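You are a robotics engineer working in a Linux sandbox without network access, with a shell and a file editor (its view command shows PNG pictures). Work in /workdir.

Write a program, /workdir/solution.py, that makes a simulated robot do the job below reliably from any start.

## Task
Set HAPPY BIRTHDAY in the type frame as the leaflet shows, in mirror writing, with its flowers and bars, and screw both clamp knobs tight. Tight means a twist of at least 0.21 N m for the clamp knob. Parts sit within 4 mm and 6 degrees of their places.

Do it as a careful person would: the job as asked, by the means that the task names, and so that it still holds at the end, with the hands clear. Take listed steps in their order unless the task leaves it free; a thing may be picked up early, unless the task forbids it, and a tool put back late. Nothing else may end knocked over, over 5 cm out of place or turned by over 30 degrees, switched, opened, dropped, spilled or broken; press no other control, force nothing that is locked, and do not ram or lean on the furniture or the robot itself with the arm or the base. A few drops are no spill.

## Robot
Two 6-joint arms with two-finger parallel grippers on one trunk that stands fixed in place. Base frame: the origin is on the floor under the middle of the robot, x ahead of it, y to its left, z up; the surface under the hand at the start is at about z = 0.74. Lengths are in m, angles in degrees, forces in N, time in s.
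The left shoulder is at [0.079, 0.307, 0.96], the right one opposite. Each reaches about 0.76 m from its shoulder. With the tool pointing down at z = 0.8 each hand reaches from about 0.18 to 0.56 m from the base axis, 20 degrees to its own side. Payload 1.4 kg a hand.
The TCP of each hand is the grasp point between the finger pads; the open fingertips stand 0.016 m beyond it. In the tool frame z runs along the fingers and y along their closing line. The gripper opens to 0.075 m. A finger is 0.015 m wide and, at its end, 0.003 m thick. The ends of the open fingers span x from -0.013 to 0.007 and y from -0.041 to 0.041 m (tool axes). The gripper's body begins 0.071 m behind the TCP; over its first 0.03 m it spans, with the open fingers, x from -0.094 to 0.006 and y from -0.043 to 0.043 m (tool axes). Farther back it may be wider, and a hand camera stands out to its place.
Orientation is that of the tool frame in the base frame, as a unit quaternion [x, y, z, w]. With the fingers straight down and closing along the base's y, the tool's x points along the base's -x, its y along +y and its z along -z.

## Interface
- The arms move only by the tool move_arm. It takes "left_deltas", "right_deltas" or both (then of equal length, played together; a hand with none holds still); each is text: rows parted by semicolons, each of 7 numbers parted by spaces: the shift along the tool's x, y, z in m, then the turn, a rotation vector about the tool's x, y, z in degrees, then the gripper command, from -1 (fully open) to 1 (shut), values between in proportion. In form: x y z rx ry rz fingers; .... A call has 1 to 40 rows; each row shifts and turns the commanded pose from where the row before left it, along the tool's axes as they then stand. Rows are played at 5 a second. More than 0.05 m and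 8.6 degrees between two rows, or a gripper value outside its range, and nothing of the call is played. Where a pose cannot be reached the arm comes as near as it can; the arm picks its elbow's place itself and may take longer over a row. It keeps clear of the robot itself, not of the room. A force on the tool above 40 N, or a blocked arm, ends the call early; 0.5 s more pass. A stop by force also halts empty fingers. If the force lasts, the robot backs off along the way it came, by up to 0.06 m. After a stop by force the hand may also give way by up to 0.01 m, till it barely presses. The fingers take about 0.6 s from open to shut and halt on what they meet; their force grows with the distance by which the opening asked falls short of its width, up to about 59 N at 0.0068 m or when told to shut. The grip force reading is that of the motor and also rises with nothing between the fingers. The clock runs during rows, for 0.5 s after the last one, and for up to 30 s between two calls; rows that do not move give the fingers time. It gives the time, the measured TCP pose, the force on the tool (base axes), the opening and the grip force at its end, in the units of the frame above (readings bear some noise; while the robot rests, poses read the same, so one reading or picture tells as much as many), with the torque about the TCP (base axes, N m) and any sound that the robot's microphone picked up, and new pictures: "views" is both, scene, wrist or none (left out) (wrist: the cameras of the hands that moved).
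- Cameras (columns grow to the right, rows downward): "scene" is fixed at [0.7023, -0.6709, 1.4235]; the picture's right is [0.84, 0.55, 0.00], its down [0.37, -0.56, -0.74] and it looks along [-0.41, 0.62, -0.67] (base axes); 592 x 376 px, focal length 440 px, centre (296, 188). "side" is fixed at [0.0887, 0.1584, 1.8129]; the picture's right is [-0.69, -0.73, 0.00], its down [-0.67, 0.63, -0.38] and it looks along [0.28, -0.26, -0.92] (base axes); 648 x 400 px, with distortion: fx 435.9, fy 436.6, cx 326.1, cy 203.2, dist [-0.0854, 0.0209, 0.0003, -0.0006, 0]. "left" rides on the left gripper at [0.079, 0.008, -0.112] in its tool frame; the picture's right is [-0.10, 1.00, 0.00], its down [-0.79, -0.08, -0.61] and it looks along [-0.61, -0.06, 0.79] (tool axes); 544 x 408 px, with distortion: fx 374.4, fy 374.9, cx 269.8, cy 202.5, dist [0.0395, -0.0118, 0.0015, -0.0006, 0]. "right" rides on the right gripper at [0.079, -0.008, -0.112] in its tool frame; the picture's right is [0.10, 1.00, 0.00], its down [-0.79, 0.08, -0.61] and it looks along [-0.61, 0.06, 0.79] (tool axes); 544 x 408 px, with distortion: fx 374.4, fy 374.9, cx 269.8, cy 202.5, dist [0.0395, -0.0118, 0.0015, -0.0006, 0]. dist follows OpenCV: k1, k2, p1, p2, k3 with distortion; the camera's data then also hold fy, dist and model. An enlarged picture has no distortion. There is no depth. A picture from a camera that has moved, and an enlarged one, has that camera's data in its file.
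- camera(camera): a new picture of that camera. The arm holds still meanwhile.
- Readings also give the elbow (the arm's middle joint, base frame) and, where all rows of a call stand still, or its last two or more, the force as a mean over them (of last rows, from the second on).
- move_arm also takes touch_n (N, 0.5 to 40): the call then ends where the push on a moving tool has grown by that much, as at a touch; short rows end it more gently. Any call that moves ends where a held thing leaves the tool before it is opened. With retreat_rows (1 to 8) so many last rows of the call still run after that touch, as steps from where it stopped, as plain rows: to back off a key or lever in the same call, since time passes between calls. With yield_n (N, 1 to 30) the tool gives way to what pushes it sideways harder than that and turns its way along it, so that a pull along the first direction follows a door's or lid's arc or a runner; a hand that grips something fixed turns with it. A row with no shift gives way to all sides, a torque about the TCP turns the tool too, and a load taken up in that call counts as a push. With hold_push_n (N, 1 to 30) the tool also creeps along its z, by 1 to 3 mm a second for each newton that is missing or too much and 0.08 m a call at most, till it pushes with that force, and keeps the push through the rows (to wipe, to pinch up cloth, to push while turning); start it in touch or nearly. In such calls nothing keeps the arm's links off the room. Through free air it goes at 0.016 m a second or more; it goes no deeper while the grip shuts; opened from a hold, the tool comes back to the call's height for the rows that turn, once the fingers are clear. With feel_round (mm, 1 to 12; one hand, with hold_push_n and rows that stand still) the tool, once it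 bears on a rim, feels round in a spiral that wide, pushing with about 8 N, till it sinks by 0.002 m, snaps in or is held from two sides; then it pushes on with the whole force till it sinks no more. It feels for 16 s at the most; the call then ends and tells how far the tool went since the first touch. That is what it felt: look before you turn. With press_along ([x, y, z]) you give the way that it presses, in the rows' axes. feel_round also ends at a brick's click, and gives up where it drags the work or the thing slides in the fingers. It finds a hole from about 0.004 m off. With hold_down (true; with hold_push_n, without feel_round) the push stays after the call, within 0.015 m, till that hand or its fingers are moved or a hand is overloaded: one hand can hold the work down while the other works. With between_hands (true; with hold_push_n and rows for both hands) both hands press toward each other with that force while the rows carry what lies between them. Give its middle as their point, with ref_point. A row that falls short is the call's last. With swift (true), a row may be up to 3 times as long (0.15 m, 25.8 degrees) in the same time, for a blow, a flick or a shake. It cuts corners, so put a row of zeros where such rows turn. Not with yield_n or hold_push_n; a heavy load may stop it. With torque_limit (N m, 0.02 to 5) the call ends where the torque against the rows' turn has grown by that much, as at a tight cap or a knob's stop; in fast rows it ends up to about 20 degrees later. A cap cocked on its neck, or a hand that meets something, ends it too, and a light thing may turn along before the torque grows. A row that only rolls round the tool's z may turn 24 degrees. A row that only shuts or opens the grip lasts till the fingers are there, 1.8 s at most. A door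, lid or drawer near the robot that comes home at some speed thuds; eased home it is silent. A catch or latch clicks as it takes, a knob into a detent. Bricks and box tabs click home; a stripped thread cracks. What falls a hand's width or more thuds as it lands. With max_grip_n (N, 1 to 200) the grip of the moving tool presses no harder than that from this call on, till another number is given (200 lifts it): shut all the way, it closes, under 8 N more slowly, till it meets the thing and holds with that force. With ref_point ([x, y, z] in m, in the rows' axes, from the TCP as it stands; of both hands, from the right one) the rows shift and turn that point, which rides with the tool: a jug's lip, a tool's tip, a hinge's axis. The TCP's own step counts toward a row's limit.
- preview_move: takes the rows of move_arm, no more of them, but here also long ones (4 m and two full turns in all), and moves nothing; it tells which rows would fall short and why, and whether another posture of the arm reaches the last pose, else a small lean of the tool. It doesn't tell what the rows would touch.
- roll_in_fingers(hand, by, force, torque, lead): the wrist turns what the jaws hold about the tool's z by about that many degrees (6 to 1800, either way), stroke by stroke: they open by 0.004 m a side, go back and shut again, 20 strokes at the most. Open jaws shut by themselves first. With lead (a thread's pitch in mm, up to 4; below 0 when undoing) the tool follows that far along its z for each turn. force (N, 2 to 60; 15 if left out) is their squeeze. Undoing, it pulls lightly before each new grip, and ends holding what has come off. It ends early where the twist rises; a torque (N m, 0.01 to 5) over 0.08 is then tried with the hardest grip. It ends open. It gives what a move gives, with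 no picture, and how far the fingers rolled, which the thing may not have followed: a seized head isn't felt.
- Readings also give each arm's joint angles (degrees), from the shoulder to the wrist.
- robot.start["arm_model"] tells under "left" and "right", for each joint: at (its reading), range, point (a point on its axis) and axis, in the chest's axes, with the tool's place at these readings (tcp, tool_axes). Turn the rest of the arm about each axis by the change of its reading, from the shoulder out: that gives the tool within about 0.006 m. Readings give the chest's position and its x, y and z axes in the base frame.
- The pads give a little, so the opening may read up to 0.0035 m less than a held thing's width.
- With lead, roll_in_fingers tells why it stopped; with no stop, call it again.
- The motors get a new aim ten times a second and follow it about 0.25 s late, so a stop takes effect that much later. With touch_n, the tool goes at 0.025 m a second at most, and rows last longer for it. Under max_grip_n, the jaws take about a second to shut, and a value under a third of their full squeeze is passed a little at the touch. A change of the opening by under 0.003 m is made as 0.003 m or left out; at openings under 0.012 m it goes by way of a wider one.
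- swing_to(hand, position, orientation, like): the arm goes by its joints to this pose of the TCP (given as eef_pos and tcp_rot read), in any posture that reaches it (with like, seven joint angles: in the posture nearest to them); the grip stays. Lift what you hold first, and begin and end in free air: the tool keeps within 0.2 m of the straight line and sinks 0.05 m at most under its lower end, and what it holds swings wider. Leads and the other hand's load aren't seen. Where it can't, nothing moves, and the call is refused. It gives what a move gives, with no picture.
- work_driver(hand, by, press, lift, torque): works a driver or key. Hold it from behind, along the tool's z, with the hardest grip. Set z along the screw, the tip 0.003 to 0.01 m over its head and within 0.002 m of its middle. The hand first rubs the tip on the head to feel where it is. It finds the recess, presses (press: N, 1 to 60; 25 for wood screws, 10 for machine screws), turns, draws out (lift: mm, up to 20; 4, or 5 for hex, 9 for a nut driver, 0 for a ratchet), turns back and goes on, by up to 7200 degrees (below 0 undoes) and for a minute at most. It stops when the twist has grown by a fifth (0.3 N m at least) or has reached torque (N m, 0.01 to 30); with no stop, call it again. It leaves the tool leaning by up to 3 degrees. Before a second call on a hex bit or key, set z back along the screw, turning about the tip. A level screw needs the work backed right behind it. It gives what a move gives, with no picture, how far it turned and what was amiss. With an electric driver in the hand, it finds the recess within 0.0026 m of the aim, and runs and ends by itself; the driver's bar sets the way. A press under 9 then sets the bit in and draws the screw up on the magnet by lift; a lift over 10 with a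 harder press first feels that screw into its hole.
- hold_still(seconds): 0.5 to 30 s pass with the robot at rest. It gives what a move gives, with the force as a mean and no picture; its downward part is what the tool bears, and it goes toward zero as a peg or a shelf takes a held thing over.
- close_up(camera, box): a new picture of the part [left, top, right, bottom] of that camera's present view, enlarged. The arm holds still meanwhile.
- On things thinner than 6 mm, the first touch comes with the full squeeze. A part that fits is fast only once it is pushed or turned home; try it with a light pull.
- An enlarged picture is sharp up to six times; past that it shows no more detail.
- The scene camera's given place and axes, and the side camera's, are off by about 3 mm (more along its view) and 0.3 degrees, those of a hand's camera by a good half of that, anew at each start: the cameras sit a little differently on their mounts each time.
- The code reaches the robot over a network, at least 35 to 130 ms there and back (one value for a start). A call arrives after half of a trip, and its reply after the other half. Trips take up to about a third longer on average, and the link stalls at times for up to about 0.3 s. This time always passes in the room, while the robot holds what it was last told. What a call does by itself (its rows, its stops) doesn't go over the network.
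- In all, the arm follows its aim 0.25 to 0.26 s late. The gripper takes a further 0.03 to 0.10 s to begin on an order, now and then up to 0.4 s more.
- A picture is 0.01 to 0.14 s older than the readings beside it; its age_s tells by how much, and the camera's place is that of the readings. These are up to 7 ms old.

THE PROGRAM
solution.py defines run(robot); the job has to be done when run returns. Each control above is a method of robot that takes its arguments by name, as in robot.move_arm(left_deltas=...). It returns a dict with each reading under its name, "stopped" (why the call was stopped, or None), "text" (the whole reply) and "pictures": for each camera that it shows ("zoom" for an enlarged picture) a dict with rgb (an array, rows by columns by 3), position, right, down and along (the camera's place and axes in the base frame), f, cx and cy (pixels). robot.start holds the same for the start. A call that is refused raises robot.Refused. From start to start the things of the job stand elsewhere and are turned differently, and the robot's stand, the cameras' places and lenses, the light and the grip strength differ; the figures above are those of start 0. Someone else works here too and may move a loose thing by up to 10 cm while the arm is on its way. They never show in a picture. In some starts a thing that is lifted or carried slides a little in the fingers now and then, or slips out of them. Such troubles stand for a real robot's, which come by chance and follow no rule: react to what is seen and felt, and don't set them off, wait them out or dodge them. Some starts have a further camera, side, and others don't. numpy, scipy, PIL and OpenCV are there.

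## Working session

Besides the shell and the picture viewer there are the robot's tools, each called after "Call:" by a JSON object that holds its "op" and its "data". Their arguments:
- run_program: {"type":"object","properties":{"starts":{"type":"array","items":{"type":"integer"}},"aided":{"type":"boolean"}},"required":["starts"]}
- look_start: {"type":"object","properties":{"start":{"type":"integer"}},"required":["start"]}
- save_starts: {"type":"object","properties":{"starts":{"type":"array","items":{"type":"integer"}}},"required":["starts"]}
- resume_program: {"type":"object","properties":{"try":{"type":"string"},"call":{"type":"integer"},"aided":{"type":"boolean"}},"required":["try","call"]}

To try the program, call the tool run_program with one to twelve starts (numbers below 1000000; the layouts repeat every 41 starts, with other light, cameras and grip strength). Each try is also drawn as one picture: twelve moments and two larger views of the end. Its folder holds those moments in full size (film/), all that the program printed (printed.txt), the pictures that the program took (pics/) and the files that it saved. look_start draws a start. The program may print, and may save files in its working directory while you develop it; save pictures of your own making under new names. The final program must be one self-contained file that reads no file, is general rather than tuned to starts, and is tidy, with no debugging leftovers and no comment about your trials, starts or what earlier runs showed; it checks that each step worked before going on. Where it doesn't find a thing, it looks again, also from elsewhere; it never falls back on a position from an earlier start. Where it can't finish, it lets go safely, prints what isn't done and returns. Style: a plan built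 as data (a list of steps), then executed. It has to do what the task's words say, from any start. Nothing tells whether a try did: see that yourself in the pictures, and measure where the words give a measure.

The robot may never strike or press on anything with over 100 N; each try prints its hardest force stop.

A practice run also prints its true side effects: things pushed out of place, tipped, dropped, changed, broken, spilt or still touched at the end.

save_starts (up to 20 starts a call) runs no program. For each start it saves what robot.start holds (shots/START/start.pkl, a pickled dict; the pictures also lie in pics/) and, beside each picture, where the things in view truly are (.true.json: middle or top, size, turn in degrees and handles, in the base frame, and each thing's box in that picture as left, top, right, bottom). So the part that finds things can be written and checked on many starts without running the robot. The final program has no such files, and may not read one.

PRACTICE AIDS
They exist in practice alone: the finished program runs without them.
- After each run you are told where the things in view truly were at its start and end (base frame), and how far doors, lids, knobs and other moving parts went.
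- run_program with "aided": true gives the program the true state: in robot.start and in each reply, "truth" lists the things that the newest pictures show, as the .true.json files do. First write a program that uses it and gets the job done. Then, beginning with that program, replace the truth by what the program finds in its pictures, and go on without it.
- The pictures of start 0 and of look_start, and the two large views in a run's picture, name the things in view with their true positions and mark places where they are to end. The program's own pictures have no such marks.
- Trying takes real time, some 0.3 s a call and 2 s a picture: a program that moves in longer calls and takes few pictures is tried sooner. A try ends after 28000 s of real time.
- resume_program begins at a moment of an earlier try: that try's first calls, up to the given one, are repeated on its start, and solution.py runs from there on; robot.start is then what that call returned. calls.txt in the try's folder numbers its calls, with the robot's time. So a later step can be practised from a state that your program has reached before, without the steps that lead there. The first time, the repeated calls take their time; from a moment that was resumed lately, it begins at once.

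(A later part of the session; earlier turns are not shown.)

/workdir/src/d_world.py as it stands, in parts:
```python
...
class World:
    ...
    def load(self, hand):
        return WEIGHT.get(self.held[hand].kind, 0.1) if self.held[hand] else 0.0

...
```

```bash
cd /workdir; sed -n 1,330p src/g_job.py
```

```text
# ---------------------------------------------------------------- the job

PITCH, KNOB_SEATED = 1.0 * MM, 21 * MM
# Readings of the twist (N m) hold up to 0.1 of the joints' friction, and tight is 0.21.
RUNNING_TWIST, TIGHT_TWIST, FULL_TWIST = 0.15, 0.32, 0.4


class Typesetter:
    def __init__(self, robot):
        self.robot, self.world = robot, World()
        self.arms = {hand: Arm(robot, self.world, hand) for hand in SIDE}
        self.planner, self.dice = Planner(self.world), np.random.default_rng(0)
        self.busy, self.parts, self.lost_at, self.fallen = 'left', {}, {}, []

    def take_turn(self, hand):
        """The arm of this hand, with the other one out of its way."""
        for other in self.arms.values():
            if other.hand != hand:
                other.park()
        self.busy = hand
        return self.arms[hand]

    # Looking.

    def look(self, arm):
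        """Take a picture with the arm's camera and learn from it; return the things that it showed."""
        view = arm.view = View(self.robot.camera(camera=arm.hand)['pictures'][arm.hand], arm.hand)
        self.world.aim(view)
        tool = arm.tool
        margin = grid([-.0015, .0015], [-.0015, .002], [-.0015, .0015])
        view.cover(apply(tool, prism(rectangle(0.096, 0.14, (-0.042, 0)), -0.09, -0.056)))
        for s in (-1, 1):
            view.cover(apply(tool, ((FINGER[:, None] + margin).reshape(-1, 3) + Y * arm.width / 2) * [1, s, 1]))
        if arm.held:
            view.balance(self.world.grey[arm.hand])
            self.check_grasp(arm, view)
            for hull in arm.held.shape.hulls:
                view.cover(apply(tool @ arm.grasp, (hull[:, None] + margin).reshape(-1, 3)))
        self.world.prepare(view)
        return self.world.observe(view)

    def check_grasp(self, arm, view):
        """See how the held thing lies between the fingers, and whether it has slid."""
        tool, thing = arm.tool, arm.held
        T = tool @ arm.grasp
        axes = carry(T[:3, 3] - apply(tool, TIP)) @ np.kron(np.eye(2), tool[:3, :3])
        pivot = 0.2 if thing.kind == 'knob' else 1
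        stayed, slid = [fit_edges(view, thing.shape, T, axes @ np.diag((np.array(doubt) * spread(1, 1)) ** 2) @ axes.T, play, Solids([]))
                        for doubt, play in (([0.8, 0.8, 0.6, 0.4, pivot, 0.4], 2 * MM), ([4, 1.2, 4, 0.8, 7 * pivot, 0.8], 9 * MM))]
        shares = [fit.share if fit is not None and fit.count >= 15 else 0 for fit in (stayed, slid)]
        self.log('  grasp', [fit and ((offset(arm.grasp, inv(tool) @ fit.T) / spread(1, 1)).round(1), round(float(fit.share), 2)) for fit in (stayed, slid)])
        if shares[1] > max(0.55, shares[0] + 0.12):
            arm.grasp, arm.grasp_share = inv(tool) @ slid.T, shares[1]
        elif shares[0] > max(0.5, arm.grasp_share - 0.05):
            arm.grasp, arm.grasp_share = inv(tool) @ stayed.T, max(shares[0], arm.grasp_share)

    def scan(self, points, weights, heights, earlier=()):
        """Look from wherever shows the most weight of these points, from another side than the earlier views; return the view."""
        world, best, centre = self.world, (0, None, None), weights @ points / weights.sum()
        for hand, arm in self.arms.items():
            n = 1500
            targets = points[self.dice.choice(len(points), n, p=weights / weights.sum())]
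            yaws, leans, tilts = self.dice.uniform([-180, -25, -25], [180, 45, 25], (n, 3)).T * DEG
            poses = np.array([downward(np.zeros(3), yaw, lean) @ turn(tilt * X) for yaw, lean, tilt in zip(yaws, leans, tilts)])
            sight = poses[:, :3, :3] @ [-0.45, 0, 0.893]
            eyes = targets + sight * (self.dice.uniform(*heights, n) / sight[:, 2])[:, None]
            poses[:, :3, 3] = eyes - poses[:, :3, :3] @ HAND_CAMERA[hand][:3, 3]
            costs = world.strain(hand, poses) + abs(world.angles_for(hand, poses) - world.angles(hand)).max(1) + 3 * (hand != self.busy)
            bulk, blind = arm.bulk()[::3], arm.blind_view()
            for k in np.flatnonzero(np.isfinite(costs))[:150]:
                body = apply(poses[k], bulk)
                if body[:, 2].min() > world.cruise + 0.005 and world.easel.gap(body).min() > 0.035 and (body[:, 1] * SIDE[hand]).min() > -0.25:
                    blind.T = poses[k] @ HAND_CAMERA[hand]
                    gain = weights @ (self.shown(blind, points) * np.minimum(blind.detail(points), 1 / heights[0] / 3)) / (1 + costs[k] / 12)
                    gain *= min([1] + [np.linalg.norm(unit(blind.eye - centre) - unit(view.eye - centre)) for view in earlier])
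                    best = max(best, (gain, hand, poses[k]), key=lambda option: option[0])
        if not best[0]:
            raise Trouble('there is no place left to look from')
        arm = self.take_turn(best[1])
        arm.rise()
        arm.opening = 0.0
        arm.travel(best[2])
        self.look(arm)
        return arm.view

    def shown(self, view, points):
        corners = points[:, None] + grid([-0.018, 0.018], [-0.018, 0.018], [0])
        return view.shows(corners).all(1) & (view.detail(points) > 0.7) & ~self.world.easel.hide(points, view.eye, 0.01)

    def search(self, found, near=None, most=30):
        """Scan the table, beginning round the point near, till found() holds; return whether it does."""
        world = self.world
        points = grid(world.frame.T[0, 3] + np.arange(-0.21, 0.26, 0.025), np.arange(-0.52, 0.6, 0.025), [TABLE + 0.015])
        points = points[world.easel.gap(points) > 0.01]
        weights = np.exp(-((points[:, 1] - world.frame.T[1, 3]) / 0.5) ** 4)
        if near is not None:
            weights = 0.02 * weights + np.exp(-((points - near)[:, :2] ** 2).sum(1) / 0.09 ** 2)
        interest = np.full(len(points), 3.0)
        for k in range(most):
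            if found():
                break
            for thing in world.things:
                if not thing.sure and world.lacking()[thing.kind]:
                    weights[np.linalg.norm(points - thing.middle, axis=1) < 0.03] += 2 * weights.mean()
            view = self.scan(points, weights, (0.24, 0.34) if k < 15 and near is None else (0.2, 0.3))
            weights[self.shown(view, points)] *= 0.15
            apart = np.linalg.norm(points[:, None] - world.strays(view), axis=2).min(1, initial=1)
            hinted = apart < (0.07 if world.lacking()['bar'] else 0.035)
            weights[hinted] += interest[hinted]
            interest[hinted] *= 0.4
            self.log('scan', dict(world.lacking()), (apart < 0.02).sum())
        return found()

    def inspect(self, things):
        """Look at these things from close above; return the pose of each as it would be if it need not lie flat."""
        poses = dict.fromkeys(things)
        for _ in range(3):
            left = [thing for thing in things if poses[thing] is None]
            if left:
                points = np.vstack([apply(t.T, np.linspace(t.shape.corners.min(0), t.shape.corners.max(0), 5)[::4 if t.shape.radius < 0.05 else 1])
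                                    for t in left])
                view = self.scan(points, np.ones(len(points)), (0.17, 0.27))
                poses.update({thing: self.world.fit_freely(view, thing) for thing in left})
        return poses

    def locate(self, kind):
        """Find a thing that may lie anyhow by its colours, and view it from all sides; return its pose and whether it lies flat."""
        world, known, witnesses = self.world, list(self.world.things), []
        near = self.lost_at.get(kind, world.frame.T[:3, 3])
        points = grid(*[np.arange(a, b, 0.006) for a, b in WORK_AREA.T], TABLE + np.arange(9, 45, 7) * MM)
        points = points[world.easel.gap(points) > 0.01]
        signs, spots = np.zeros((0, len(points))), grid(*[np.arange(a + 0.04, b - 0.08, 0.025) for a, b in WORK_AREA.T], [TABLE + 0.015])
        weights, centre = np.exp(-np.linalg.norm((spots - near)[:, :2], axis=1) / 0.05), None
        for _ in range(24):
            if centre is None:
                view = self.scan(spots, weights, (0.2, 0.3))
                weights[self.shown(view, spots)] *= 0.1
            else:
                view = self.scan(centre + grid([-0.02, 0.02], [-0.02, 0.02], [0]) * (2 if kind in ('bar', 'clamp') else 0.5), np.ones(4),
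                                 (0.15, 0.25), [w.view for w in sharp])
            for thing in [t for t in world.things if t.kind == kind and t not in known]:
                world.remove(thing)
            witnesses.append(Witness(view, [t for t in world.things if t.sure], world.easel))
            signs = np.vstack([signs, witnesses[-1].signs(kind, points)])
            support = np.exp(np.nansum(np.log(signs + 0.03), 0) / (np.isfinite(signs).sum(0) + 1e-9)) * np.isfinite(signs).any(0)
            support *= (1 - 0.3 ** np.isfinite(signs).sum(0)) * (0.7 + 0.3 * np.exp(-np.linalg.norm(points - near, axis=1) / 0.15))
            k = next(k for k in np.argsort(-support) if witnesses[-1].room.gap(points[k:k + 1]) > 0)
            centre = points[k] if support[k] > 0.17 else None
            sharp = [w for w, sign in zip(witnesses, signs[:, k]) if sign > 0.1 and w.view.detail(points[k]) > 0.8]
            self.log('  locate', kind, points[k], round(support[k], 2), signs[:, k].round(2))
            if centre is not None and len(sharp) >= 4:
                self.lost_at[kind] = centre
                return find_pose(sharp, kind, centre, world.floor(centre))
        raise Trouble(f'no {kind} was found')

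    # Handling.

    def pick(self, arm, thing, grip, opening):
        """Close in on the thing, grip it and lift it."""
        self.lost_at[thing.kind] = thing.middle
        arm.rise()
        arm.opening = opening
        arm.travel(arm.above(thing.T @ grip.T))
        first_try, thing.failures = not thing.failures, (*thing.failures, (thing.T @ grip.T)[:3, :3])
        if thing not in self.look(arm) and (first_try or not thing.sure) and not grip.rough:
            thing.missed = 1
            raise Trouble(f'the {thing.kind} is not where it was')
        if not np.isfinite(self.planner.taking(thing.T, grip, thing)[0]):
            raise Trouble(f'something is in the way of the {thing.kind}')
        arm.glide(thing.T @ grip.T)
        seen = self.look(arm)
        self.log('  pick miss', thing in seen, (offset(thing.T @ grip.T, arm.tool) / spread(1, 1)).round(1))
        if arm.settle(thing.T @ grip.T, np.array([1.5, 1.5, 1.2, 2, 2, 2]) * spread(1, 1), TIP) > 4.5:
            raise Trouble(f'the hand does not get to the {thing.kind}')
        self.log('  pick set ', (offset(thing.T @ grip.T, arm.tool) / spread(1, 1)).round(1))
        grasp = inv(arm.tool) @ thing.T
        arm.fingers(0, max_grip_n=200)
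        self.log('  width', arm.width, grip.width, arm.reply[arm.hand + '_grip_force'])
        if not (6 * MM if grip.rough else grip.width - 2.8 * MM) < arm.width < grip.width + 2 * MM:
            arm.fingers(opening)
            thing.missed = 1
            raise Trouble(f'the fingers did not close on the {thing.kind}')
        self.world.remove(thing)
        thing.failures = ()
        arm.take(thing, shift(apply(grasp, grip.T[:3, 3]) * [1, 0, 1]) @ inv(grip.T))
        arm.rise()
        self.look(arm)

    def lower(self, arm, seat, tolerance=np.array([1, 1.5, 1.5, 1, 2, 1.5])):
        """Bring the held thing into its seat."""
        world = self.world

        def tool_at(T):
            return world.frame.T @ T @ inv(arm.grasp)

        arm.travel(arm.above(tool_at(seat.clear[0])))
        self.look(arm)
        for T in seat.clear:
            if abs(offset(arm.tool, tool_at(T))[:3]).max() > 2 * MM:
                arm.glide(tool_at(T), pace=6 * MM)
                self.look(arm)
            self.log('  put miss', (offset(world.frame.T @ T, arm.tool @ arm.grasp) / spread(1, 1)).round(1))
            miss = arm.settle(tool_at(T), tolerance * spread(1, 1) * (1 if T is seat.clear[-1] else 1.6), arm.grasp[:3, 3])
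            self.log('  put set ', (offset(world.frame.T @ T, arm.tool @ arm.grasp) / spread(1, 1)).round(1))
            if miss > 3.5:
                raise Trouble(f'the {arm.held.kind} does not get to its place')
        arm.glide(*map(tool_at, seat.touch), pace=4 * MM, touching=True)
        self.log('  put down', (offset(world.frame.T @ seat.touch[-1], arm.tool @ arm.grasp) / spread(1, 1)).round(1))

    def put(self, arm, seat, rough=False):
        """Bring the held thing into its seat and let go; return whether it is seen to lie there."""
        world, thing = self.world, arm.held
        self.lower(arm, seat)
        if thing.placed and world.in_frame(arm.tool @ arm.grasp)[2, 3] > BED + 3.2 * MM:
            raise Trouble(f'the {thing.kind} does not go down into the frame')
        arm.fingers(arm.width + 2 * MM + 2 * seat.release)
        thing.T, thing.merit = world.frame.T @ seat.home, 1.0
        self.lost_at[thing.kind] = thing.middle
        world.add(thing, np.r_[2.5 * MM, 2.5 * MM, LYING_FLAT[2:5], (4 if rough else 1) * min(5 * DEG, 2 * MM / thing.shape.radius)])
        if seat.shove:
            arm.glide(shift(seat.shove * world.frame.T[:3, 0] + 1.5 * MM * (Y + Z)) @ arm.tool, pace=5 * MM, touching=True, rest=1)
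            arm.glide(shift(-4 * MM * world.frame.T[:3, 0]) @ arm.tool, rest=0, touching=True)
        if rough:
            arm.glide(arm.tool @ shift(-15 * MM * Z), rest=0, touching=True)
        arm.rise()
        seen = thing in self.look(arm)
        self.log('  lies', seen, (offset(world.frame.T @ seat.home, thing.T) / spread(1, 1)).round(1))
        return seen

    def stroke(self, hand, T, start, end, press, moved):
        """Lead the shut fingers, turned as T, from one point to another, pressing down by so much."""
        arm = self.take_turn(hand)
        arm.rise()
        arm.opening = 0.0
        above = shift(start + (4 * MM if press else 0) * Z) @ T
        arm.travel(arm.above(above))
        self.look(arm)
        arm.glide(above)
        arm.settle(above, spread(2, 3), apply(inv(T), np.zeros(3)))
        if press:
            arm.glide(shift(start - press * Z) @ T, pace=5 * MM, touching=True, rest=1)
        arm.glide(shift(end - press * Z) @ T, pace=5 * MM, touching=True)
        self.log('  stroked', (offset(shift(end) @ T, arm.tool) / spread(1, 1)).round(1))
        if not press:
            arm.glide(shift(4 * MM * unit(start - end)) @ arm.tool, touching=True, rest=0)
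        for thing, way in moved.items():
            thing.T = shift(way) @ thing.T
            self.world.loosen(thing, 2 + np.linalg.norm(way) / MM / 10, min(15 if press else 4, 3 * MM / thing.shape.radius / DEG))
        arm.rise()
        return self.look(arm)

    def push(self, start, end, moved):
        """Push with shut fingertips from one point of the frame to another."""
        start, end = apply(self.world.frame.T, np.array([start, end]))
        cost, hand, T = self.planner.pushing(start, end)
        self.log('push', cost, hand)
        if hand is None:
            raise Trouble('there is no room to push')
        self.stroke(hand, T, start, end, 0, moved)

    def drag(self, thing):
        start, end, hand, T = self.planner.dragging(thing)
        self.log('drag', thing.kind, hand, start, end, T[:3, 2], T[:3, 1])
        self.lost_at[thing.kind] = end
        thing.missed = thing not in self.stroke(hand, T, start, end, 8 * MM, {thing: end - start})

    def take_for(self, kind, seat):
        """Get a thing of this kind into a hand that can bring it into the seat; return that arm."""
        world = self.world
        for _ in range(10):
            if not self.search(lambda: world.loose(kind), self.lost_at.get(kind), 16):
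                self.rescue(kind)
                continue
            move = self.planner.plan(world.loose(kind), seat, self.busy)
            if move is None:
                self.drag(world.loose(kind)[0])
                continue
            self.log('move', kind, move.hand, 'cost %.1f' % move.cost, 'direct' if move.seat is seat else 'relay', 'rough' * move.grip.rough, move.T[:2, 3], move.grip.T[:3, 3] / MM, move.grip.T[:3, 2], move.opening)
            arm = self.make(move, move.seat is not seat)
            if arm.held:
                return arm
        raise Trouble(f'the {kind} could not be taken')

    def make(self, move, relay):
        arm, move.thing.T = self.take_turn(move.hand), move.T
        self.pick(arm, move.thing, move.grip, move.opening)
        if relay:
            move.thing.missed = not self.put(arm, move.seat, move.grip.rough)
        return arm

    def rescue(self, kind):
        """Find a fallen thing and turn it over, grip by grip, till it stands upright on the table."""
        world, failures = self.world, (np.eye(3),)
        for _ in range(8):
            T, lies_flat = self.locate(kind)
            self.log('located', kind, lies_flat, apply(T, SHAPES[kind].middle), T[2, :3].round(2), round(heading(T) / DEG), find_pose.note)
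            if lies_flat and world.floor(T[:3, 3]) == TABLE and (abs(T[2, 2]) if kind == 'bar' else T[2, 2]) > 0.9:
                return
            doubt = spread(1.5, 2 * MM / SHAPES[kind].radius / DEG) * ([1, 1, 0.3, 0.3, 0.3, 1] if lies_flat else 1)
            thing = world.add(Thing(kind, T, 1.0, failures=failures), doubt)
            try:
                move = self.planner.righting(thing)
                self.log('righting', move and (round(move.cost, 1), move.hand, move.grip.cost, (T @ move.grip.T)[:3, 2].round(2), move.seat.home[2, :3].round(2), move.seat.clear[0][2, :3].round(2)))
                self.make(move, True) if move else self.drag(thing)
            finally:
                world.remove(thing)
        raise Trouble(f'the {kind} does not come upright')

    def let_go(self):
        """After trouble: lift the hands clear, and lay down on the table whatever they still hold."""
        world, planner = self.world, self.planner
        self.arms[self.busy].command_known = False
        for arm in self.arms.values():
            if arm.dropped:
                self.lost_at[arm.dropped] = arm.tool[:3, 3]
                self.fallen, arm.dropped = self.fallen + [arm.dropped] * (arm.dropped not in self.fallen), None
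            if arm.held:
                arm.fingers(0)
            elif arm.width > 6 * MM and not arm.opening:
                arm.fingers(arm.width + 10 * MM)
            arm.rise()
            if arm.held:
                thing, grip, arm.held.placed = arm.held, Grip(inv(arm.grasp), arm.width, 0), False
                seats = sorted(planner.set_downs(thing, arm.hand, grip, planner.free_spots(thing), arm.tool[:3, 3]), key=lambda s: s[0])
                if not seats:
                    raise Trouble(f'there is no place to lay the {thing.kind} down')
                _, seat = min(seats[:25], key=lambda s: s[0] + planner.putting(s[1], grip, thing) + 3 * self.dice.random())
                if not self.put(arm, seat, True) or seat.home[2, 2] < 0.9 or thing.kind in self.fallen:
                    world.remove(thing)
                    self.fallen += [thing.kind] * (thing.kind not in self.fallen)
```

```bash
cd /workdir; sed -n 331,600p src/g_job.py
```

```text
    def recover(self):
        self.let_go()
        while self.fallen:
            self.rescue(self.fallen[0])
            self.fallen.pop(0)

    # The steps.

    def find_frame(self):
        """Find the frame and the leaflet behind it, from well above the table."""
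        for arm in self.arms.values():
            arm.swing(ik(arm.hand, arm.home()))
        for x, y, yaw, hand in itertools.product((0.38, 0.3), (0.17, 0.06), (60, 30), SIDE):
            arm = self.take_turn(hand)
            arm.opening = 0.0
            arm.travel(downward([x, y * SIDE[hand], 0.93], -yaw * DEG * SIDE[hand], -5 * DEG))
            self.look(arm)
            if self.world.frame_guess is not None:
                break
        else:
            raise Trouble('the type frame was not found')
        frame, found = self.world.frame_guess, []
        for hand, lean in ((arm.hand, 35), *itertools.product(SIDE, (45, 25))):
            arm = self.take_turn(hand)
            arm.travel(downward([frame[0, 3] - 0.06, frame[1, 3] + 0.06 * SIDE[hand], 0.98], -15 * DEG * SIDE[hand], lean * DEG))
            self.look(arm)
            found.append(find_leaflet(arm.view, frame))
            if found[-1][0] > 0.55:
                break
        self.world.easel = EASEL.at(max(found, key=lambda entry: entry[0])[1])
        for _ in range(8):
            if self.world.frame is None:
                points = apply(self.world.frame_guess, grid([-0.08, 0, 0.08], [-0.1, 0, 0.1], [BED]))
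                self.scan(points, self.dice.uniform(0.5, 1, len(points)), (0.27, 0.38))
        if self.world.frame is None:
            raise Trouble('the type frame was not seen clearly')
        self.log('frame', self.world.frame.T[:3, 3], 'easel', [(m, T[:2, 3], heading(T)) for m, T in found])

    def find_parts(self):
        self.search(lambda: not self.world.lacking(), most=20)
        self.world.found_at = [thing.T[:2, 3] for thing in self.world.things]

    def fetch_far_parts(self):
        """While the frame is empty the hand can reach low over it: bring in the parts that lie behind it."""
        world, planner = self.world, self.planner
        for _ in range(14):
            far = [thing for kind in STOCK for thing in world.loose(kind) if world.in_frame(thing.T)[0, 3] > 0 and planner.takeable(thing) > 6]
            if not far:
                break
            thing = far[0]
            spots = planner.free_spots(thing)
            move = planner.cheapest(planner.rough_relays(thing, spots, 150 * awkwardness(spots[:, :3, 3])), None)
            self.log('fetch', thing.kind, thing.T[:2, 3], move and (move.cost, move.hand, move.grip.T[:3, 2], move.grip.cost))
            if move is None or move.cost > 35:
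                self.drag(thing)
            else:
                self.make(move, True)
            self.search(lambda: thing.sure or not world.lacking()[thing.kind], self.lost_at[thing.kind], 4)

    def set_part(self, name, kind, seat, place):
        """Bring a part into its seat in the frame and make sure that it lies flat there."""
        arm = self.take_for(kind, seat)
        thing, thing.placed, thing.place = arm.held, True, place
        if not self.put(arm, seat) or thing.shape.radius > 0.05:
            T = self.inspect([thing])[thing]
            lift = None if T is None else apply(self.world.in_frame(T), thing.shape.corners[thing.shape.corners[:, 2] == 0])[:, 2].max() - BED
            self.log('  inspected', lift, (offset(self.world.frame.T @ seat.home, thing.T) / spread(1, 1)).round(1))
            if T is None or lift > 4.5 * MM:
                self.world.remove(thing)
                self.fallen.append(kind)
                raise Trouble(f'the {kind} does not lie flat in the frame')
        self.parts[name] = thing

    def outline(self, name):
        """A part's corners, in the frame's axes."""
        thing = self.parts[name]
        return apply(self.world.in_frame(thing.T), thing.shape.corners)

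    def lay_bar(self, row, x):
        """Lay a spacing bar at x, or as far short of it as the arms need."""
        if row:
            face = min(self.outline(name)[:, 0].min() for name in self.parts) - BAR[1] / 2
            seats = [bar_seat(face, gap * MM, 0) for gap in (5, 8, 11, 14, 17, 20) if face - gap * MM > -0.035 or gap == 5]
        else:
            seats = [bar_seat(x, 2 * MM, 11 * MM)] + [bar_seat(x, gap * MM, 0) for gap in (12, 20, 28)]
        costs = [self.planner.seat_cost('bar', seat) + (3 if row else 4) * k for k, seat in enumerate(seats)]
        self.log('bar seats', costs)
        self.set_part(('bar', row), 'bar', seats[np.argmin(costs)], flat(x, 0, np.pi / 2, BED))

    def set_block(self, row, k, x, y):
        kind, bar = ROWS[row][k], self.world.in_frame(self.parts['bar', row].T)
        face = bar[0, 3] + (y - bar[1, 3]) * bar[0, 0] / bar[1, 0] - BAR[1] / 2
        backed = face > x + DEPTH / 2 - 4 * MM
        gap = max(0, self.outline((row, k - 1))[:, 1].max() - (y - WIDTH[kind] / 2)) if k else 0
        height = 13 if k == len(ROWS[row]) - 1 else 6 if k else 4
        seat = block_seat(face - DEPTH / 2, y, gap + 4 * MM, height * MM, (16 if backed else 13) * MM)
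        self.set_part((row, k), kind, seat, flat(x, y, -np.pi / 2, BED))

    def shortfall(self, name):
        """How far a part lies short of its place toward the far rail, at its worst corner."""
        thing = self.parts[name]
        return apply(thing.place, thing.shape.corners)[:, 0].min() - self.outline(name)[:, 0].min()

    def push_up(self, names, allowed):
        """Push those of these parts that lie short toward the far rail, with all that is before them."""
        for _ in range(2 * len(names) + 3):
            name = max(names, key=self.shortfall)
            thing, corners = self.parts[name], self.outline(name)
            self.log('short', [round(self.shortfall(n) / MM, 1) for n in names])
            if self.shortfall(name) < allowed:
                return
            y = corners[:, 1].mean()
            if thing.kind == 'bar':
                y += np.clip(8 * (corners[corners[:, 1] < y, 0].min() - corners[corners[:, 1] > y, 0].min()), -0.04, 0.04)
            home = apply(thing.place, thing.shape.corners)[:, 0].min()
            moved = {t: (self.world.frame.T @ t.place - t.T)[:3, 3] * X for t in self.parts.values() if t is thing or t.place[0, 3] > home + 0.02}
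            self.push([corners[:, 0].min() - 11 * MM, y, BED + 7 * MM], [home + 4 * MM, y, BED + 7 * MM], moved)
            self.inspect([thing])
        raise Trouble('the type does not close up')

    def lay_clamp(self, x):
        self.set_part('clamp', 'clamp', clamp_seat(x), flat(x, 0, np.pi / 2, BED))

    def roll(self, arm, stud, tool, yaws, heights, **options):
        """Turn the hand about a stud, from the first of these headings and heights of the knob to the second."""
        n = int(abs(yaws[1] - yaws[0]) / (7.5 * DEG)) + 3
        arm.follow([self.world.angles_for(arm.hand, self.world.frame.T @ flat(*stud, np.interp(s, (0, 1), yaws), np.interp(s, (0, 1), heights)) @ tool)
                    for s in eased(n)], **options)

    def start_knob(self, k):
        """Press a knob onto its stud and turn it till a light pull shows that the thread has caught."""
        world, stud = self.world, STUDS[k]
        arm = self.take_for('knob', knob_seat(stud))
        for aside in grid([0, -1, 1], [0, -1, 1])[[0, 0, 1, 2, 3, 6, 0]] * 1.2 * MM:
            yaws = self.planner.stroke(arm.hand, stud, inv(arm.grasp))
            seat = knob_seat(stud + aside, yaws[0])
            self.lower(arm, seat, np.array([0.6, 0.6, 1.5, 1, 1, 4]))
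            self.log('knob pressed', np.array(yaws) / DEG, world.in_frame(arm.tool @ arm.grasp)[:3, 3] / MM)
            self.roll(arm, stud, inv(arm.grasp), yaws, [seat.touch[0][2, 3]] * 2, touching=True)
            low = arm.tool
            arm.glide(shift(7 * MM * Z) @ low, pace=3 * MM, touching=True)
            self.log('knob pulled', world.in_frame(low @ arm.grasp)[:3, 3] / MM, (arm.tool - low)[:3, 3] / MM, arm.reply[arm.hand + '_contact_force'])
            if (arm.tool - low)[2, 3] < 3 * MM and world.in_frame(low @ arm.grasp)[2, 3] < STUD_TOP - MM:
                thing, thing.placed, thing.T = arm.held, True, world.frame.T @ flat(*stud, 0, STUD_TOP - 5 * MM)
                arm.glide(low, pace=3 * MM, touching=True, rest=0)
                arm.fingers(2 * (KNOB_RADIUS + seat.release))
                self.parts['knob', k] = world.add(thing, np.r_[0.3 * MM, 0.3 * MM, 1.5 * MM, LYING_FLAT[3:5], DEG])
                return
        raise Trouble('the knob does not catch on its stud')

    def grip_knob(self, arm, k, tool, yaw, force, look):
        """Take hold of a knob on its stud with the hand at this heading; return the knob's height."""
        world, stud, thing = self.world, STUDS[k], self.parts['knob', k]
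        height, opening = world.in_frame(thing.T)[2, 3], 2 * KNOB_RADIUS + 12 * MM
        goal = world.frame.T @ flat(*stud, yaw, height) @ tool
        now = world.in_frame(arm.tool @ inv(tool))
        if arm.opening > 2 * KNOB_RADIUS and np.linalg.norm(now[:3, 3] - [*stud, height]) < 0.01 and now[2, 2] > np.cos(4 * DEG):
            arm.opening = opening
            self.roll(arm, stud, tool, (yaw + 0.3 - (yaw + 0.3 - heading(now)) % (2 * np.pi), yaw), [height] * 2, rest=1)
        else:
            arm.rise()
            arm.opening = opening
            arm.travel(arm.above(goal))
            self.look(arm)
            arm.glide(goal)
        if look:
            seen = thing in self.look(arm)
            height = max(POST_TOP, world.in_frame(thing.T)[2, 3])
            self.log('  knob seen', seen, (world.in_frame(thing.T)[:3, 3] / MM).round(1))
        miss = arm.settle(world.frame.T @ flat(*stud, yaw, height) @ tool, np.array([1.8, 1.8, 1.8, 2, 2, 5]) * spread(1, 1), TIP)
        arm.fingers(0, max_grip_n=force)
        self.log('  knob grip', miss, arm.width)
        if abs(arm.width - 2 * KNOB_RADIUS) > 3 * MM:
            raise Trouble('the fingers did not close on the knob')
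        return height

    def tighten_knob(self, k):
        """Run a knob down stroke by stroke till it resists; then draw it up in small steps with the full grip, reading the twist."""
        world, stud, thing = self.world, STUDS[k], self.parts['knob', k]
        options = [(cost + SWITCH_COST * (hand != self.busy), hand, grip.T) for hand in SIDE
                   for cost, grip in zip(self.planner.final_grips(hand, thing, knob_seat(stud)), GRIPS['knob'])]
        _, hand, tool = min(options, key=lambda option: option[0])
        arm, (first, last), resists = self.take_turn(hand), self.planner.stroke(hand, stud, tool), False
        for count in range(int(8 * 2 * np.pi / (first - last)) + 5):
            height = self.grip_knob(arm, k, tool, first, 200 if resists else 35, resists or count % 2 == 0)
            yaws, twists = np.arange(first, max(last, first - 70 * DEG), -4 * DEG) if resists else np.linspace(first, last, 4), [0]
            for step in zip(yaws, yaws[1:]):
                self.roll(arm, stud, tool, step, [height - 0.5 * MM] * 2, touching=True, rest=0)
                twists.append(arm.reply[hand + '_ft_torque'][2])
                if min(twists[-2:]) > FULL_TWIST if resists else twists[-1] > RUNNING_TWIST:
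                    break
            self.log('stroke', resists, round(height / MM, 1), np.array([first, step[1]]) / DEG, twists[1:], arm.width)
            arm.fingers(2 * KNOB_RADIUS + 12 * MM)
            if resists and max(map(min, twists, twists[1:])) > TIGHT_TWIST and height < KNOB_SEATED + 2 * MM:
                return arm.rise()
            thing.T = shift(-min(PITCH * (first - step[1]) / (2 * np.pi), height - POST_TOP) * Z) @ thing.T
            world.cov[world.slots[thing][2], world.slots[thing][2]] += (0.4 * MM) ** 2
            resists = max(twists) > RUNNING_TWIST
        raise Trouble('the knob does not come tight')

    def finish(self):
        for arm in self.arms.values():
            arm.park()


def make_plan():
    """The steps, each as its description, its method and that method's arguments."""
    steps = [('find the type frame', Typesetter.find_frame, ()), ('find the parts', Typesetter.find_parts, ()),
             ('fetch the parts behind the frame', Typesetter.fetch_far_parts, ())]
    x = INSIDE[0]
    for row, text in enumerate(ROWS):
        steps.append((f'lay spacing bar {row + 1}', Typesetter.lay_bar, (row, x - BAR[1] / 2)))
        if row:
            steps.append(('close up the first row', Typesetter.push_up, ([('bar', row)], 1.5 * MM)))
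        x, y = x - BAR[1] - DEPTH, -INSIDE[1]
        for k, kind in enumerate(text):
            steps.append((f'set {kind} of {text}', Typesetter.set_block, (row, k, x + DEPTH / 2, y + WIDTH[kind] / 2)))
            y += WIDTH[kind]
    steps += [('close up the second row', Typesetter.push_up, ([(1, k) for k in range(len(ROWS[1]))], 2 * MM)),
              ('lay the clamp bar', Typesetter.lay_clamp, (x - CLAMP[1] / 2,))]
    for k in range(len(STUDS)):
        steps += [(f'start knob {k + 1} on its stud', Typesetter.start_knob, (k,)), (f'screw knob {k + 1} tight', Typesetter.tighten_knob, (k,))]
    return steps + [('take the hands clear', Typesetter.finish, ())]


PLAN = make_plan()
ATTEMPTS = 7


def carry_out(job, step):
    """Do one step, recovering and trying again after trouble; return the last trouble if it stays undone."""
    _, method, arguments = step
    trouble = None
    for _ in range(ATTEMPTS):
        try:
            if trouble:
                job.recover()
            return method(job, *arguments)
        except (Trouble, job.robot.Refused) as error:
            job.log('TROUBLE', step[0], error)
            trouble = error
    return trouble


def run(robot):
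    job = Typesetter(robot)
    for k, step in enumerate(PLAN):
        job.log('==', step[0])
        trouble = carry_out(job, step)
        if trouble:
            carry_out(job, ('let go', Typesetter.let_go, ()))
            carry_out(job, PLAN[-1])
            print(f'Stopped: {trouble}. Not done: ' + '; '.join(text for text, _, _ in PLAN[k:]) + '.')
            return
    print('The type is set and both knobs are tight.')
```

```bash
cd /workdir; for f in rec ckpt full drop resume mkstates again mont; do echo "#### $f"; cat dev/$f.py; done; cat dev/s.sh; cat tmp/sub.py; cat tmp/hook.py; cat tmp/resume.txt
```

```text
#### rec

import pickle as _pickle, time as _time, traceback as _tb, os as _os
np.set_printoptions(precision=3,suppress=True,linewidth=200)
def _thin(r):
    return {**r,'pictures':{k:{**p,'rgb':None} for k,p in r.get('pictures',{}).items()}}
class _Rec:
    def __init__(s,robot):
        s._r=robot;s.start=robot.start;s.Refused=robot.Refused;s.n=0;s.clock=0
        s._f=None if type(robot).__name__=='Fake' else open('log.pkl','wb')
        if s._f: _pickle.dump(_thin(robot.start),s._f)
    def __getattr__(s,name):
        fn=getattr(s._r,name)
        def call(**kw):
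            try: r=fn(**kw)
            except s.Refused as e:
                if s._f: _pickle.dump((name,kw,{'refused':str(e)}),s._f)
                s.n+=1;_log(s,'REFUSED',name,str(e)[:200]);raise
            if s._f: _pickle.dump((name,kw,_thin(r)),s._f);s._f.flush()
            s.n+=1;s.clock=r.get('clock',s.clock)
            if r.get('stopped'): _log(s,'STOPPED',name,r['stopped'])
            return r
        return call
_out=None
EASEL_CORNERS=np.array([[x, y, z] for y in (-LEAFLET[0] / 2, LEAFLET[0] / 2) for x, z in ((-0.003, 0), (0.15, 0), (0.15, 0.265))])
_at=Solids.at
def _at2(s,T):
    if s is EASEL: World.easel_T=T
    return _at(s,T)
Solids.at=_at2
def _log(robot,*a):
    global _out
    if _out is None: _out=open('out.txt','w')
    print('%4d %5.0f'%(getattr(robot,'n',0),getattr(robot,'clock',0)),*a,file=_out,flush=True)
Typesetter.log=lambda self,*a:_log(self.robot,*a)
def _overlay(view,items,k=2):
    im=cv2.resize(view.rgb,None,fx=k,fy=k,interpolation=cv2.INTER_CUBIC)
    edge=cv2.morphologyEx(cv2.resize(view.free,None,fx=k,fy=k),cv2.MORPH_GRADIENT,np.ones((2,2)))>0
    im[edge]=(90,90,255)
    free,view.free=view.free,np.ones_like(view.free)
    for shape,T,col in items:
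        e=seen_edges(view,shape,T,Solids([]))
        if len(e[0]):
            for p in view.pixels(apply(T,e[0])): cv2.circle(im,tuple(int(x) for x in ((p+.5)*k-.5)*16),16,col,-1,cv2.LINE_AA,4)
    view.free=free
    return im
_look=Typesetter.look
def _look2(self,arm,*a,**k):
    seen=_look(self,arm,*a,**k);view=arm.view
    items=[(t.shape,t.T,(0,255,0) if t in seen else (255,0,0)) for t in self.world.things if view.detail(t.middle)>.4 and abs(view.pixels(t.middle[None])[0]-view.centre).max()<(700 if t.shape.radius>.05 else 330)]
    if arm.held: items.append((arm.held.shape,arm.tool@arm.grasp,(0,255,255)))
    im=_overlay(view,items)
    if self.world.easel.bodies and hasattr(self.world,'easel_T'):
        for p in view.pixels(apply(self.world.easel_T,outline_points(EASEL_CORNERS,.01))): cv2.circle(im,tuple(int(x) for x in np.clip(p*2,-9,9999)),2,(255,0,255),-1)
    cv2.imwrite('o%04d.jpg'%self.robot.n,im[...,::-1],[cv2.IMWRITE_JPEG_QUALITY,85])
    return seen
Typesetter.look=_look2
#### ckpt

import pickle as _pickle, sys as _sys, types as _types
_mod=_sys.modules['solmod']=_types.ModuleType('solmod')
for _k,_v in list(globals().items()):
    if isinstance(_v,type) and _v.__module__==__name__: _v.__module__='solmod';setattr(_mod,_k,_v)
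def _save(job,step,name=None):
    st=dict(step=step,n=job.robot.n,start=job.robot.start,job={k:v for k,v in job.__dict__.items() if k not in('robot','arms','planner')},
            arms={h:{k:v for k,v in a.__dict__.items() if k not in('robot','view','reply')} for h,a in job.arms.items()})
    _pickle.dump(st,open(name or 's%04d.pkl'%job.robot.n,'wb'))
def _load(robot,path):
    st=_pickle.load(open(path,'rb'));robot.start=st['start'];robot.n=st['n']
    job=Typesetter(robot);job.__dict__.update(st['job']);job.planner=Planner(job.world)
    for k,v in World().__dict__.items(): job.world.__dict__.setdefault(k,v)
    for h,a in job.arms.items(): a.__dict__.update(st['arms'][h])
    return job,st['step']
_carry=carry_out
def carry_out(job,step):
    if step in PLAN: _save(job,PLAN.index(step))
    return _carry(job,step)
#### full

_run=run
def run(robot):
    t0=_time.time();rec=_Rec(robot)
    try: _run(rec)
    except Exception: _log(rec,_tb.format_exc());print(_tb.format_exc()[-300:])
    print('%.0f s'%(_time.time()-t0))
#### drop

def _truth(job,kind,p):
    r=job.robot.camera(camera='scene')
    key={'*':'flower','bar':'spacing','knob':'knob','clamp':'lock'}.get(kind,'letter '+kind.lower())
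    c=[t for t in r.get('truth',{}).get('things',[]) if key in t['name']] if isinstance(r.get('truth'),dict) else [t for t in r.get('truth',[]) if key in t['name']]
    job.log('   TRUTH',[(t['centre'],t['yaw'],t['tilt']) for t in c])
def drop(job,kind,where,tilt):
    """dev only: take a thing, carry it and open the fingers in the air"""
    w=job.world
    seat={'bar':bar_seat(0,0,0),'knob':knob_seat(STUDS[0]),'clamp':clamp_seat(-.0334)}.get(kind) or block_seat(0,0,0.004,0.006,0)
    arm=job.take_for(kind,seat)
    for _ in range(200):
        R=rot(job.dice.uniform(-1,1)*Z)@rot(tilt*DEG*unit(job.dice.normal(size=3)*[1,1,0]))@arm.tool[:3,:3]
        T=pose(R,[*where,.75]);T=arm.above(T)
        if w.strain(arm.hand,T)<3: break
    else: T=arm.tool
    arm.travel(T);arm.fingers(.07);arm.dropped=kind;job.log('DROPPED',kind,T[:3,3])
    for _ in range(4):
        try: job.recover();break
        except Trouble as e: job.log('TROUBLE',e)
    job.log('FOUND' if job.search(lambda:not w.lacking()[kind],job.lost_at[kind],4) else 'LOST')
#### resume

def run(robot):
    t0=_time.time();rec=_Rec(robot)
    try:
        job,k=_load(rec,open('/workdir/tmp/resume.txt').read().split()[0])
        for a in job.arms.values(): a.__dict__.setdefault('dropped',None)
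        exec(open('/workdir/tmp/hook.py').read(),globals(),{'job':job,'k':k})
    except Exception: _log(rec,_tb.format_exc());print(_tb.format_exc()[-300:])
    print('%.0f s'%(_time.time()-t0))
def steps(job,a,b):
    for step in PLAN[a:b]:
        job.log('==',step[0])
        t=carry_out(job,step)
        if t: print('stopped',t);return
#### mkstates
import sys;sys.path.insert(0,'/workdir/dev')
from again import *
d=sys.argv[1]
def patch(S): exec(open('/workdir/dev/ckpt.py').read(),S.__dict__)
S,job=again(d,patch=patch,pics=False,upto=int(sys.argv[2]) if len(sys.argv)>2 else 1e9)
os.system('cp /workdir/tmp/again/s*.pkl '+d)
#### again
"""replay a logged run with the present solution.py (or the run's own with -o); output goes to tmp/again"""
import sys,os,pickle,shutil,cv2,glob
class End(BaseException): pass
class Fake:
    replaying=True
    class Refused(Exception): pass
    def __init__(s,d,upto=1e9):
        s.files=sorted(glob.glob(d+'/pics/*.png'),key=lambda f:int(os.path.basename(f).split('_')[0]))
        s.f=open(d+'/log.pkl','rb');s.start=s.fat(pickle.load(s.f));s.k=0;s.upto=upto
    def fat(s,r):
        for name,p in r.get('pictures',{}).items():
            f=next(f for f in s.files if f.endswith('_'+name+'.png'));s.files.remove(f)
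            if p['rgb'] is None: p['rgb']=cv2.imread(f)[...,::-1].copy()
        return r
    def __getattr__(s,name):
        def call(**kw):
            if s.k>=s.upto: raise End('upto')
            try: n,k,r=pickle.load(s.f)
            except EOFError: raise End('end of log')
            s.k+=1
            if n!=name or set(k)!=set(kw): raise End('call %d differs: %s %s'%(s.k,n,name))
            if 'refused' in r: raise s.Refused(r['refused'])
            return s.fat(r)
        return call
def again(d,upto=1e9,own=True,patch=None,pics=True):
    d=os.path.abspath(d);src=d+'/solution.py' if own else '/workdir/solution.py'
    shutil.rmtree('/workdir/tmp/again',ignore_errors=True);os.makedirs('/workdir/tmp/again');shutil.copy(src,'/workdir/tmp/sol_again.py')
    sys.path.insert(0,'/workdir/tmp');sys.modules.pop('sol_again',None);import importlib;importlib.invalidate_caches();import sol_again as S
    os.chdir('/workdir/tmp/again');jobs=[]
    init=S.Typesetter.__init__
    def ini(self,robot): init(self,robot);jobs.append(self)
    S.Typesetter.__init__=ini
    if not pics: S.Typesetter.look=S._look
    if patch: patch(S)
    try: S.run(Fake(d,upto))
    except End as e: print('replay:',e)
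    os.chdir('/workdir')
    return S,jobs[0]
if __name__=='__main__': again(sys.argv[1],own='-n' not in sys.argv)
#### mont
import sys, cv2, numpy as np, os
def mont(files,out,cols=3,scale=1):
    ims=[cv2.imread(f) if isinstance(f,str) else f[:,:,::-1].copy() for f in files]
    for f,im in zip(files,ims):
        if isinstance(f,str): cv2.putText(im,os.path.basename(f)[:-4],(5,15),0,.5,(0,255,255),1)
    H=max(i.shape[0] for i in ims);W=max(i.shape[1] for i in ims)
    ims=[cv2.copyMakeBorder(i,0,H-i.shape[0],0,W-i.shape[1],0) for i in ims]
    cols=min(cols,len(ims))
    while len(ims)%cols: ims.append(np.zeros_like(ims[0]))
    m=np.vstack([np.hstack(ims[j:j+cols]) for j in range(0,len(ims),cols)])
    if scale!=1: m=cv2.resize(m,None,fx=scale,fy=scale,interpolation=cv2.INTER_AREA if scale<1 else cv2.INTER_CUBIC)
    cv2.imwrite(out,m)
if __name__=='__main__':
    mont(sys.argv[3:],'/workdir/tmp/a.png',int(sys.argv[1]),float(sys.argv[2]))
#!/bin/sh
# compact log: s.sh run [from] [to]
awk -v a=${2:-0} -v b=${3:-99999} '$1>=a && $1<=b' runs/$1/out.txt | grep -vE "${X:-pick (miss|set)|put (miss|set)|  grasp|  width|bar seats}" | sed 's/np.float64//g; s/  */ /g' | cut -c1-${W:-170}
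def sub(f,a,b,n=1):
    f='/workdir/src/'+f;s=open(f).read();assert s.count(a)>=1,(f,a);assert n==0 or s.count(a)==1,('many',f,a);open(f,'w').write(s.replace(a,b))
def between(f,a,b,new):
    f='/workdir/src/'+f;s=open(f).read();i=s.index(a);j=s.index(b,i) if b else len(s);open(f,'w').write(s[:i]+new+s[j:])
r=job.robot.start
for a in job.arms.values(): a.read(job.robot.hold_still(seconds=0.5))
arm=job.arms['right'];arm.dropped='knob';arm.opening=0.0
job.world.remove(job.world.loose('knob')[0])
job.robot.n=694
job.recover()
steps(job,k,k+1)
/workdir/runs/019_start6/s0679.pkl
```

```bash
cd /workdir; X=zzzz sh dev/s.sh 022_start6 | tail -40; cat tmp/lg.py; grep -n "" runs/022_start6/calls.txt | tail -30 | cut -c1-200
```

```text
 699 1286 locate knob [0.39 0.022 0.777] 0.64 [0.96]
 701 1292 locate knob [0.39 0.022 0.777] 0.81 [0.96 0.91]
 703 1297 locate knob [0.39 0.022 0.777] 0.87 [0.96 0.91 0.97]
 706 1309 locate knob [0.39 0.022 0.777] 0.89 [0.96 0.91 0.97 0.94]
 706 1309 located knob False [0.386 0.025 0.777] [0.03 0.39 0.92] 71 ([340, 340, 340, 304, 304, 304], 630)
 706 1309 righting ((0.6), 'left', 0.09, array([ 0.24, -0.1 , -0.97]), array([-0., -0., 1.]), array([-0., -0., 1.]))
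 710 1325 pick miss False [-1.6 1.2 -2.3 0.1 0.4 0. ]
 712 1327 pick set [-0.2 0.1 -0.5 0.1 0.2 -0.2]
 713 1328 width 0.0252 0.025 58.2
 715 1330 grasp [(array([ 1.1, 0.8, 0.3, 0. , -0. , 0. ]), 0.3), (array([ 2.6, 1.5, -3. , -0. , -1.4, 0.1]), 0.31)]
 717 1336 grasp [(array([ 0.4, 0.9, 0. , -0. , -0. , 0. ]), 0.27), (array([ 2.5, 1.5, -4.1, -0.2, -1.3, 0.2]), 0.4)]
 719 1339 grasp [(array([ 0.4, 0.7, 0. , -0. , -0. , 0. ]), 0.31), (array([ 2.6, 1.5, -4. , -0.2, -1.3, 0.2]), 0.4)]
 719 1339 put miss [ 1. -0.2 -0.9 -0.1 -0.4 0. ]
 719 1339 put set [ 1. -0.2 -0.9 -0.1 -0.4 0. ]
 720 1341 put down [-0.4 -3.4 6.9 -1. 0.3 0.2]
 724 1346 lies False [ 0. 0. -0. -0. -0. -0.]
 726 1349 locate knob [0.288 0.088 0.749] 0.63 [0.9]
 728 1356 locate knob [0.294 0.094 0.756] 0.82 [0.87 0.91]
 730 1360 locate knob [0.294 0.094 0.756] 0.85 [0.87 0.91 0.82]
 732 1364 locate knob [0.294 0.094 0.756] 0.87 [0.87 0.91 0.82 0.85]
 732 1364 located knob True [0.292 0.093 0.754] [0. 1. 0.] -50 ([501, 501, 500, 500, 484, 484], 512)
 732 1364 righting ((4.6), 'left', 0.6400000000000001, array([ 0.49, 0.41, -0.77]), array([-0., -0., 1.]), array([-0. , 0.21, 0.98]))
 736 1375 pick miss False [-74. 55. 59.8 4.4 7.3 -9.7]
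 740 1379 Traceback (most recent call last):
import pickle,sys
d=sys.argv[1];a,b=int(sys.argv[2]),int(sys.argv[3])
f=open(d+'/log.pkl','rb');pickle.load(f);n=0
while n<b:
    try: name,kw,r=pickle.load(f)
    except EOFError: break
    n+=1
    if n>=a:
        h=next((k[:-7] for k in kw if k.endswith('_deltas')),kw.get('hand',kw.get('camera')))
        rows=kw.get(str(h)+'_deltas','')
        print(n,name,h,rows.count(';')+1,rows[-10:],{k:v for k,v in kw.items() if not k.endswith('deltas') and k not in('position','orientation','like')},*[r.get(k) for k in ('clock',h+'_grip_width',h+'_grip_force',h+'_contact_force',h+'_ft_torque','stopped')])
711:711 1326.2 s move_arm
712:712 1327.4 s move_arm
713:713 1328.4 s move_arm
714:714 1330.4 s move_arm
715:715 1330.5 s camera
716:716 1335.7 s move_arm
717:717 1335.8 s camera
718:718 1338.9 s move_arm
719:719 1339.0 s camera
720:720 1341.1 s move_arm
721:721 1342.1 s move_arm
722:722 1343.5 s move_arm
723:723 1345.5 s move_arm
724:724 1345.6 s camera
725:725 1349.4 s move_arm
726:726 1349.5 s camera
727:727 1355.8 s move_arm
728:728 1355.9 s camera
729:729 1360.4 s move_arm
730:730 1360.4 s camera
731:731 1363.8 s move_arm
732:732 1363.9 s camera
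733:733 1374.3 s move_arm
734:734 1374.4 s camera
735:735 1375.3 s move_arm
736:736 1375.4 s camera
737:737 1376.3 s move_arm
738:738 1377.1 s move_arm
739:739 1377.9 s move_arm
740:740 1378.6 s move_arm
```

```bash
cd /workdir; cat > tmp/q1.py <<'E'
import pickle,sys,numpy as np
f=open('runs/022_start6/log.pkl','rb');pickle.load(f);L=[]
while True:
    try:L.append(pickle.load(f))
    except EOFError:break
for n,kw,r in L[-9:]:
    print(n, r['text'][:700] if n=='move_arm' else '');print('--')
E
python3 tmp/q1.py | grep -v "^right\|chest" | cut -c1-500 | head -60
```

```text
camera 
--
move_arm clock: 1374.3
left_eef_pos: [0.2175, 0.1427, 0.8229]
left_tcp_rot: [-0.226, 0.925, 0.177, 0.247]
left_contact_force: [1.7, -1.4, 0.6]
left_ft_torque: [0.03, 0.08, 0.01]
left_grip_width: 0.0434
left_grip_force: 0.0
left_joint angles: [59.2, 12.1, 0.0, 132.1, 48.5, 123.3, 90.4]
left_elbow: [0.0989, 0.235, 1.2179]
left hand out of reach, approached as far as the arm can: row 19 (row 19: the arm would meet the robot's body; short by 0.006 m and 7.0 degrees)
--
camera 
--
move_arm clock: 1375.3
left_eef_pos: [0.2055, 0.1504, 0.8251]
left_tcp_rot: [-0.229, 0.923, 0.169, 0.259]
left_contact_force: [1.6, -2.3, 0.1]
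left_ft_torque: [-0.01, 0.1, -0.01]
left_grip_width: 0.0434
left_grip_force: 0.0
left_joint angles: [61.4, 8.9, 0.0, 135.7, 48.5, 123.9, 93.2]
left_elbow: [0.0891, 0.2468, 1.2208]
left hand out of reach, approached as far as the arm can: row 1 (row 1: the arm would meet the robot's body; short by 0.017 m and 0.0 degrees)
--
camera 
--
move_arm clock: 1376.3
left_eef_pos: [0.2055, 0.1506, 0.8252]
left_tcp_rot: [-0.231, 0.922, 0.169, 0.259]
left_contact_force: [2.2, -2.0, -0.8]
left_ft_torque: [-0.03, 0.13, -0.03]
left_grip_width: 0.0434
left_grip_force: 0.1
left_joint angles: [61.4, 8.9, 0.0, 135.7, 48.5, 123.9, 93.5]
left_elbow: [0.0891, 0.2468, 1.2208]
left hand out of reach, approached as far as the arm can: row 1 (row 1: the arm would meet the robot's body; short by 0.037 m and 0.0 degrees)
--
move_arm clock: 1377.1
left_eef_pos: [0.2052, 0.1507, 0.8256]
left_tcp_rot: [-0.231, 0.922, 0.169, 0.263]
left_contact_force: [4.2, -2.6, -0.4]
left_ft_torque: [-0.05, 0.1, -0.02]
left_grip_width: 0.0434
left_grip_force: 0.2
left_joint angles: [61.7, 8.8, 0.0, 135.7, 48.7, 124.2, 93.9]
left_elbow: [0.0891, 0.2468, 1.2208]
left hand out of reach, approached as far as the arm can: row 1 (row 1: the arm would meet the robot's body; short by 0.037 m and 0.0 degrees)
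--
move_arm clock: 1377.9
left_eef_pos: [0.2051, 0.1507, 0.8256]
left_tcp_rot: [-0.231, 0.922, 0.169, 0.263]
left_contact_force: [3.3, -1.5, 0.2]
left_ft_torque: [-0.06, 0.15, -0.12]
left_grip_width: 0.0434
left_grip_force: 0.1
left_joint angles: [61.7, 8.7, 0.0, 135.7, 48.7, 124.2, 93.9]
left_elbow: [0.0881, 0.2473, 1.2211]
left hand out of reach, approached as far as the arm can: row 1 (row 1: the arm would meet the robot's body; short by 0.041 m and 0.0 degrees)
```

```bash
cd /workdir; ls runs/022_start6/film; python3 dev/mont.py 2 0.6 runs/022_start6/o0734.jpg runs/022_start6/o0736.jpg; ls runs/022_start6/*.png
```

```text
00_1277s.png
01_1277s.png
02_1277s.png
03_1345s.png
04_1345s.png
05_1345s.png
06_1345s.png
07_1345s.png
08_1345s.png
09_1379s.png
10_1379s.png
11_1379s.png
runs/022_start6/film.png
```

```bash
cd /workdir; python3 tmp/lg.py runs/022_start6 39 42 | cut -c1-200; python3 dev/mont.py 2 1.3 runs/022_start6/film/09_1379s.png start0/pics/000_scene.png
```

```text
39 move_arm left 11  1.0000000 {} 1363.8 0.0 44.5 [-2.3, 3.7, 0.5] [-0.04, -0.01, 0.02] None
40 camera left 1  {'camera': 'left'} None None None None None None
41 move_arm left 28 -0.1466667 {} 1374.3 0.0434 0.0 [1.7, -1.4, 0.6] [0.03, 0.08, 0.01] None
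42 camera left 1  {'camera': 'left'} None None None None None None
```

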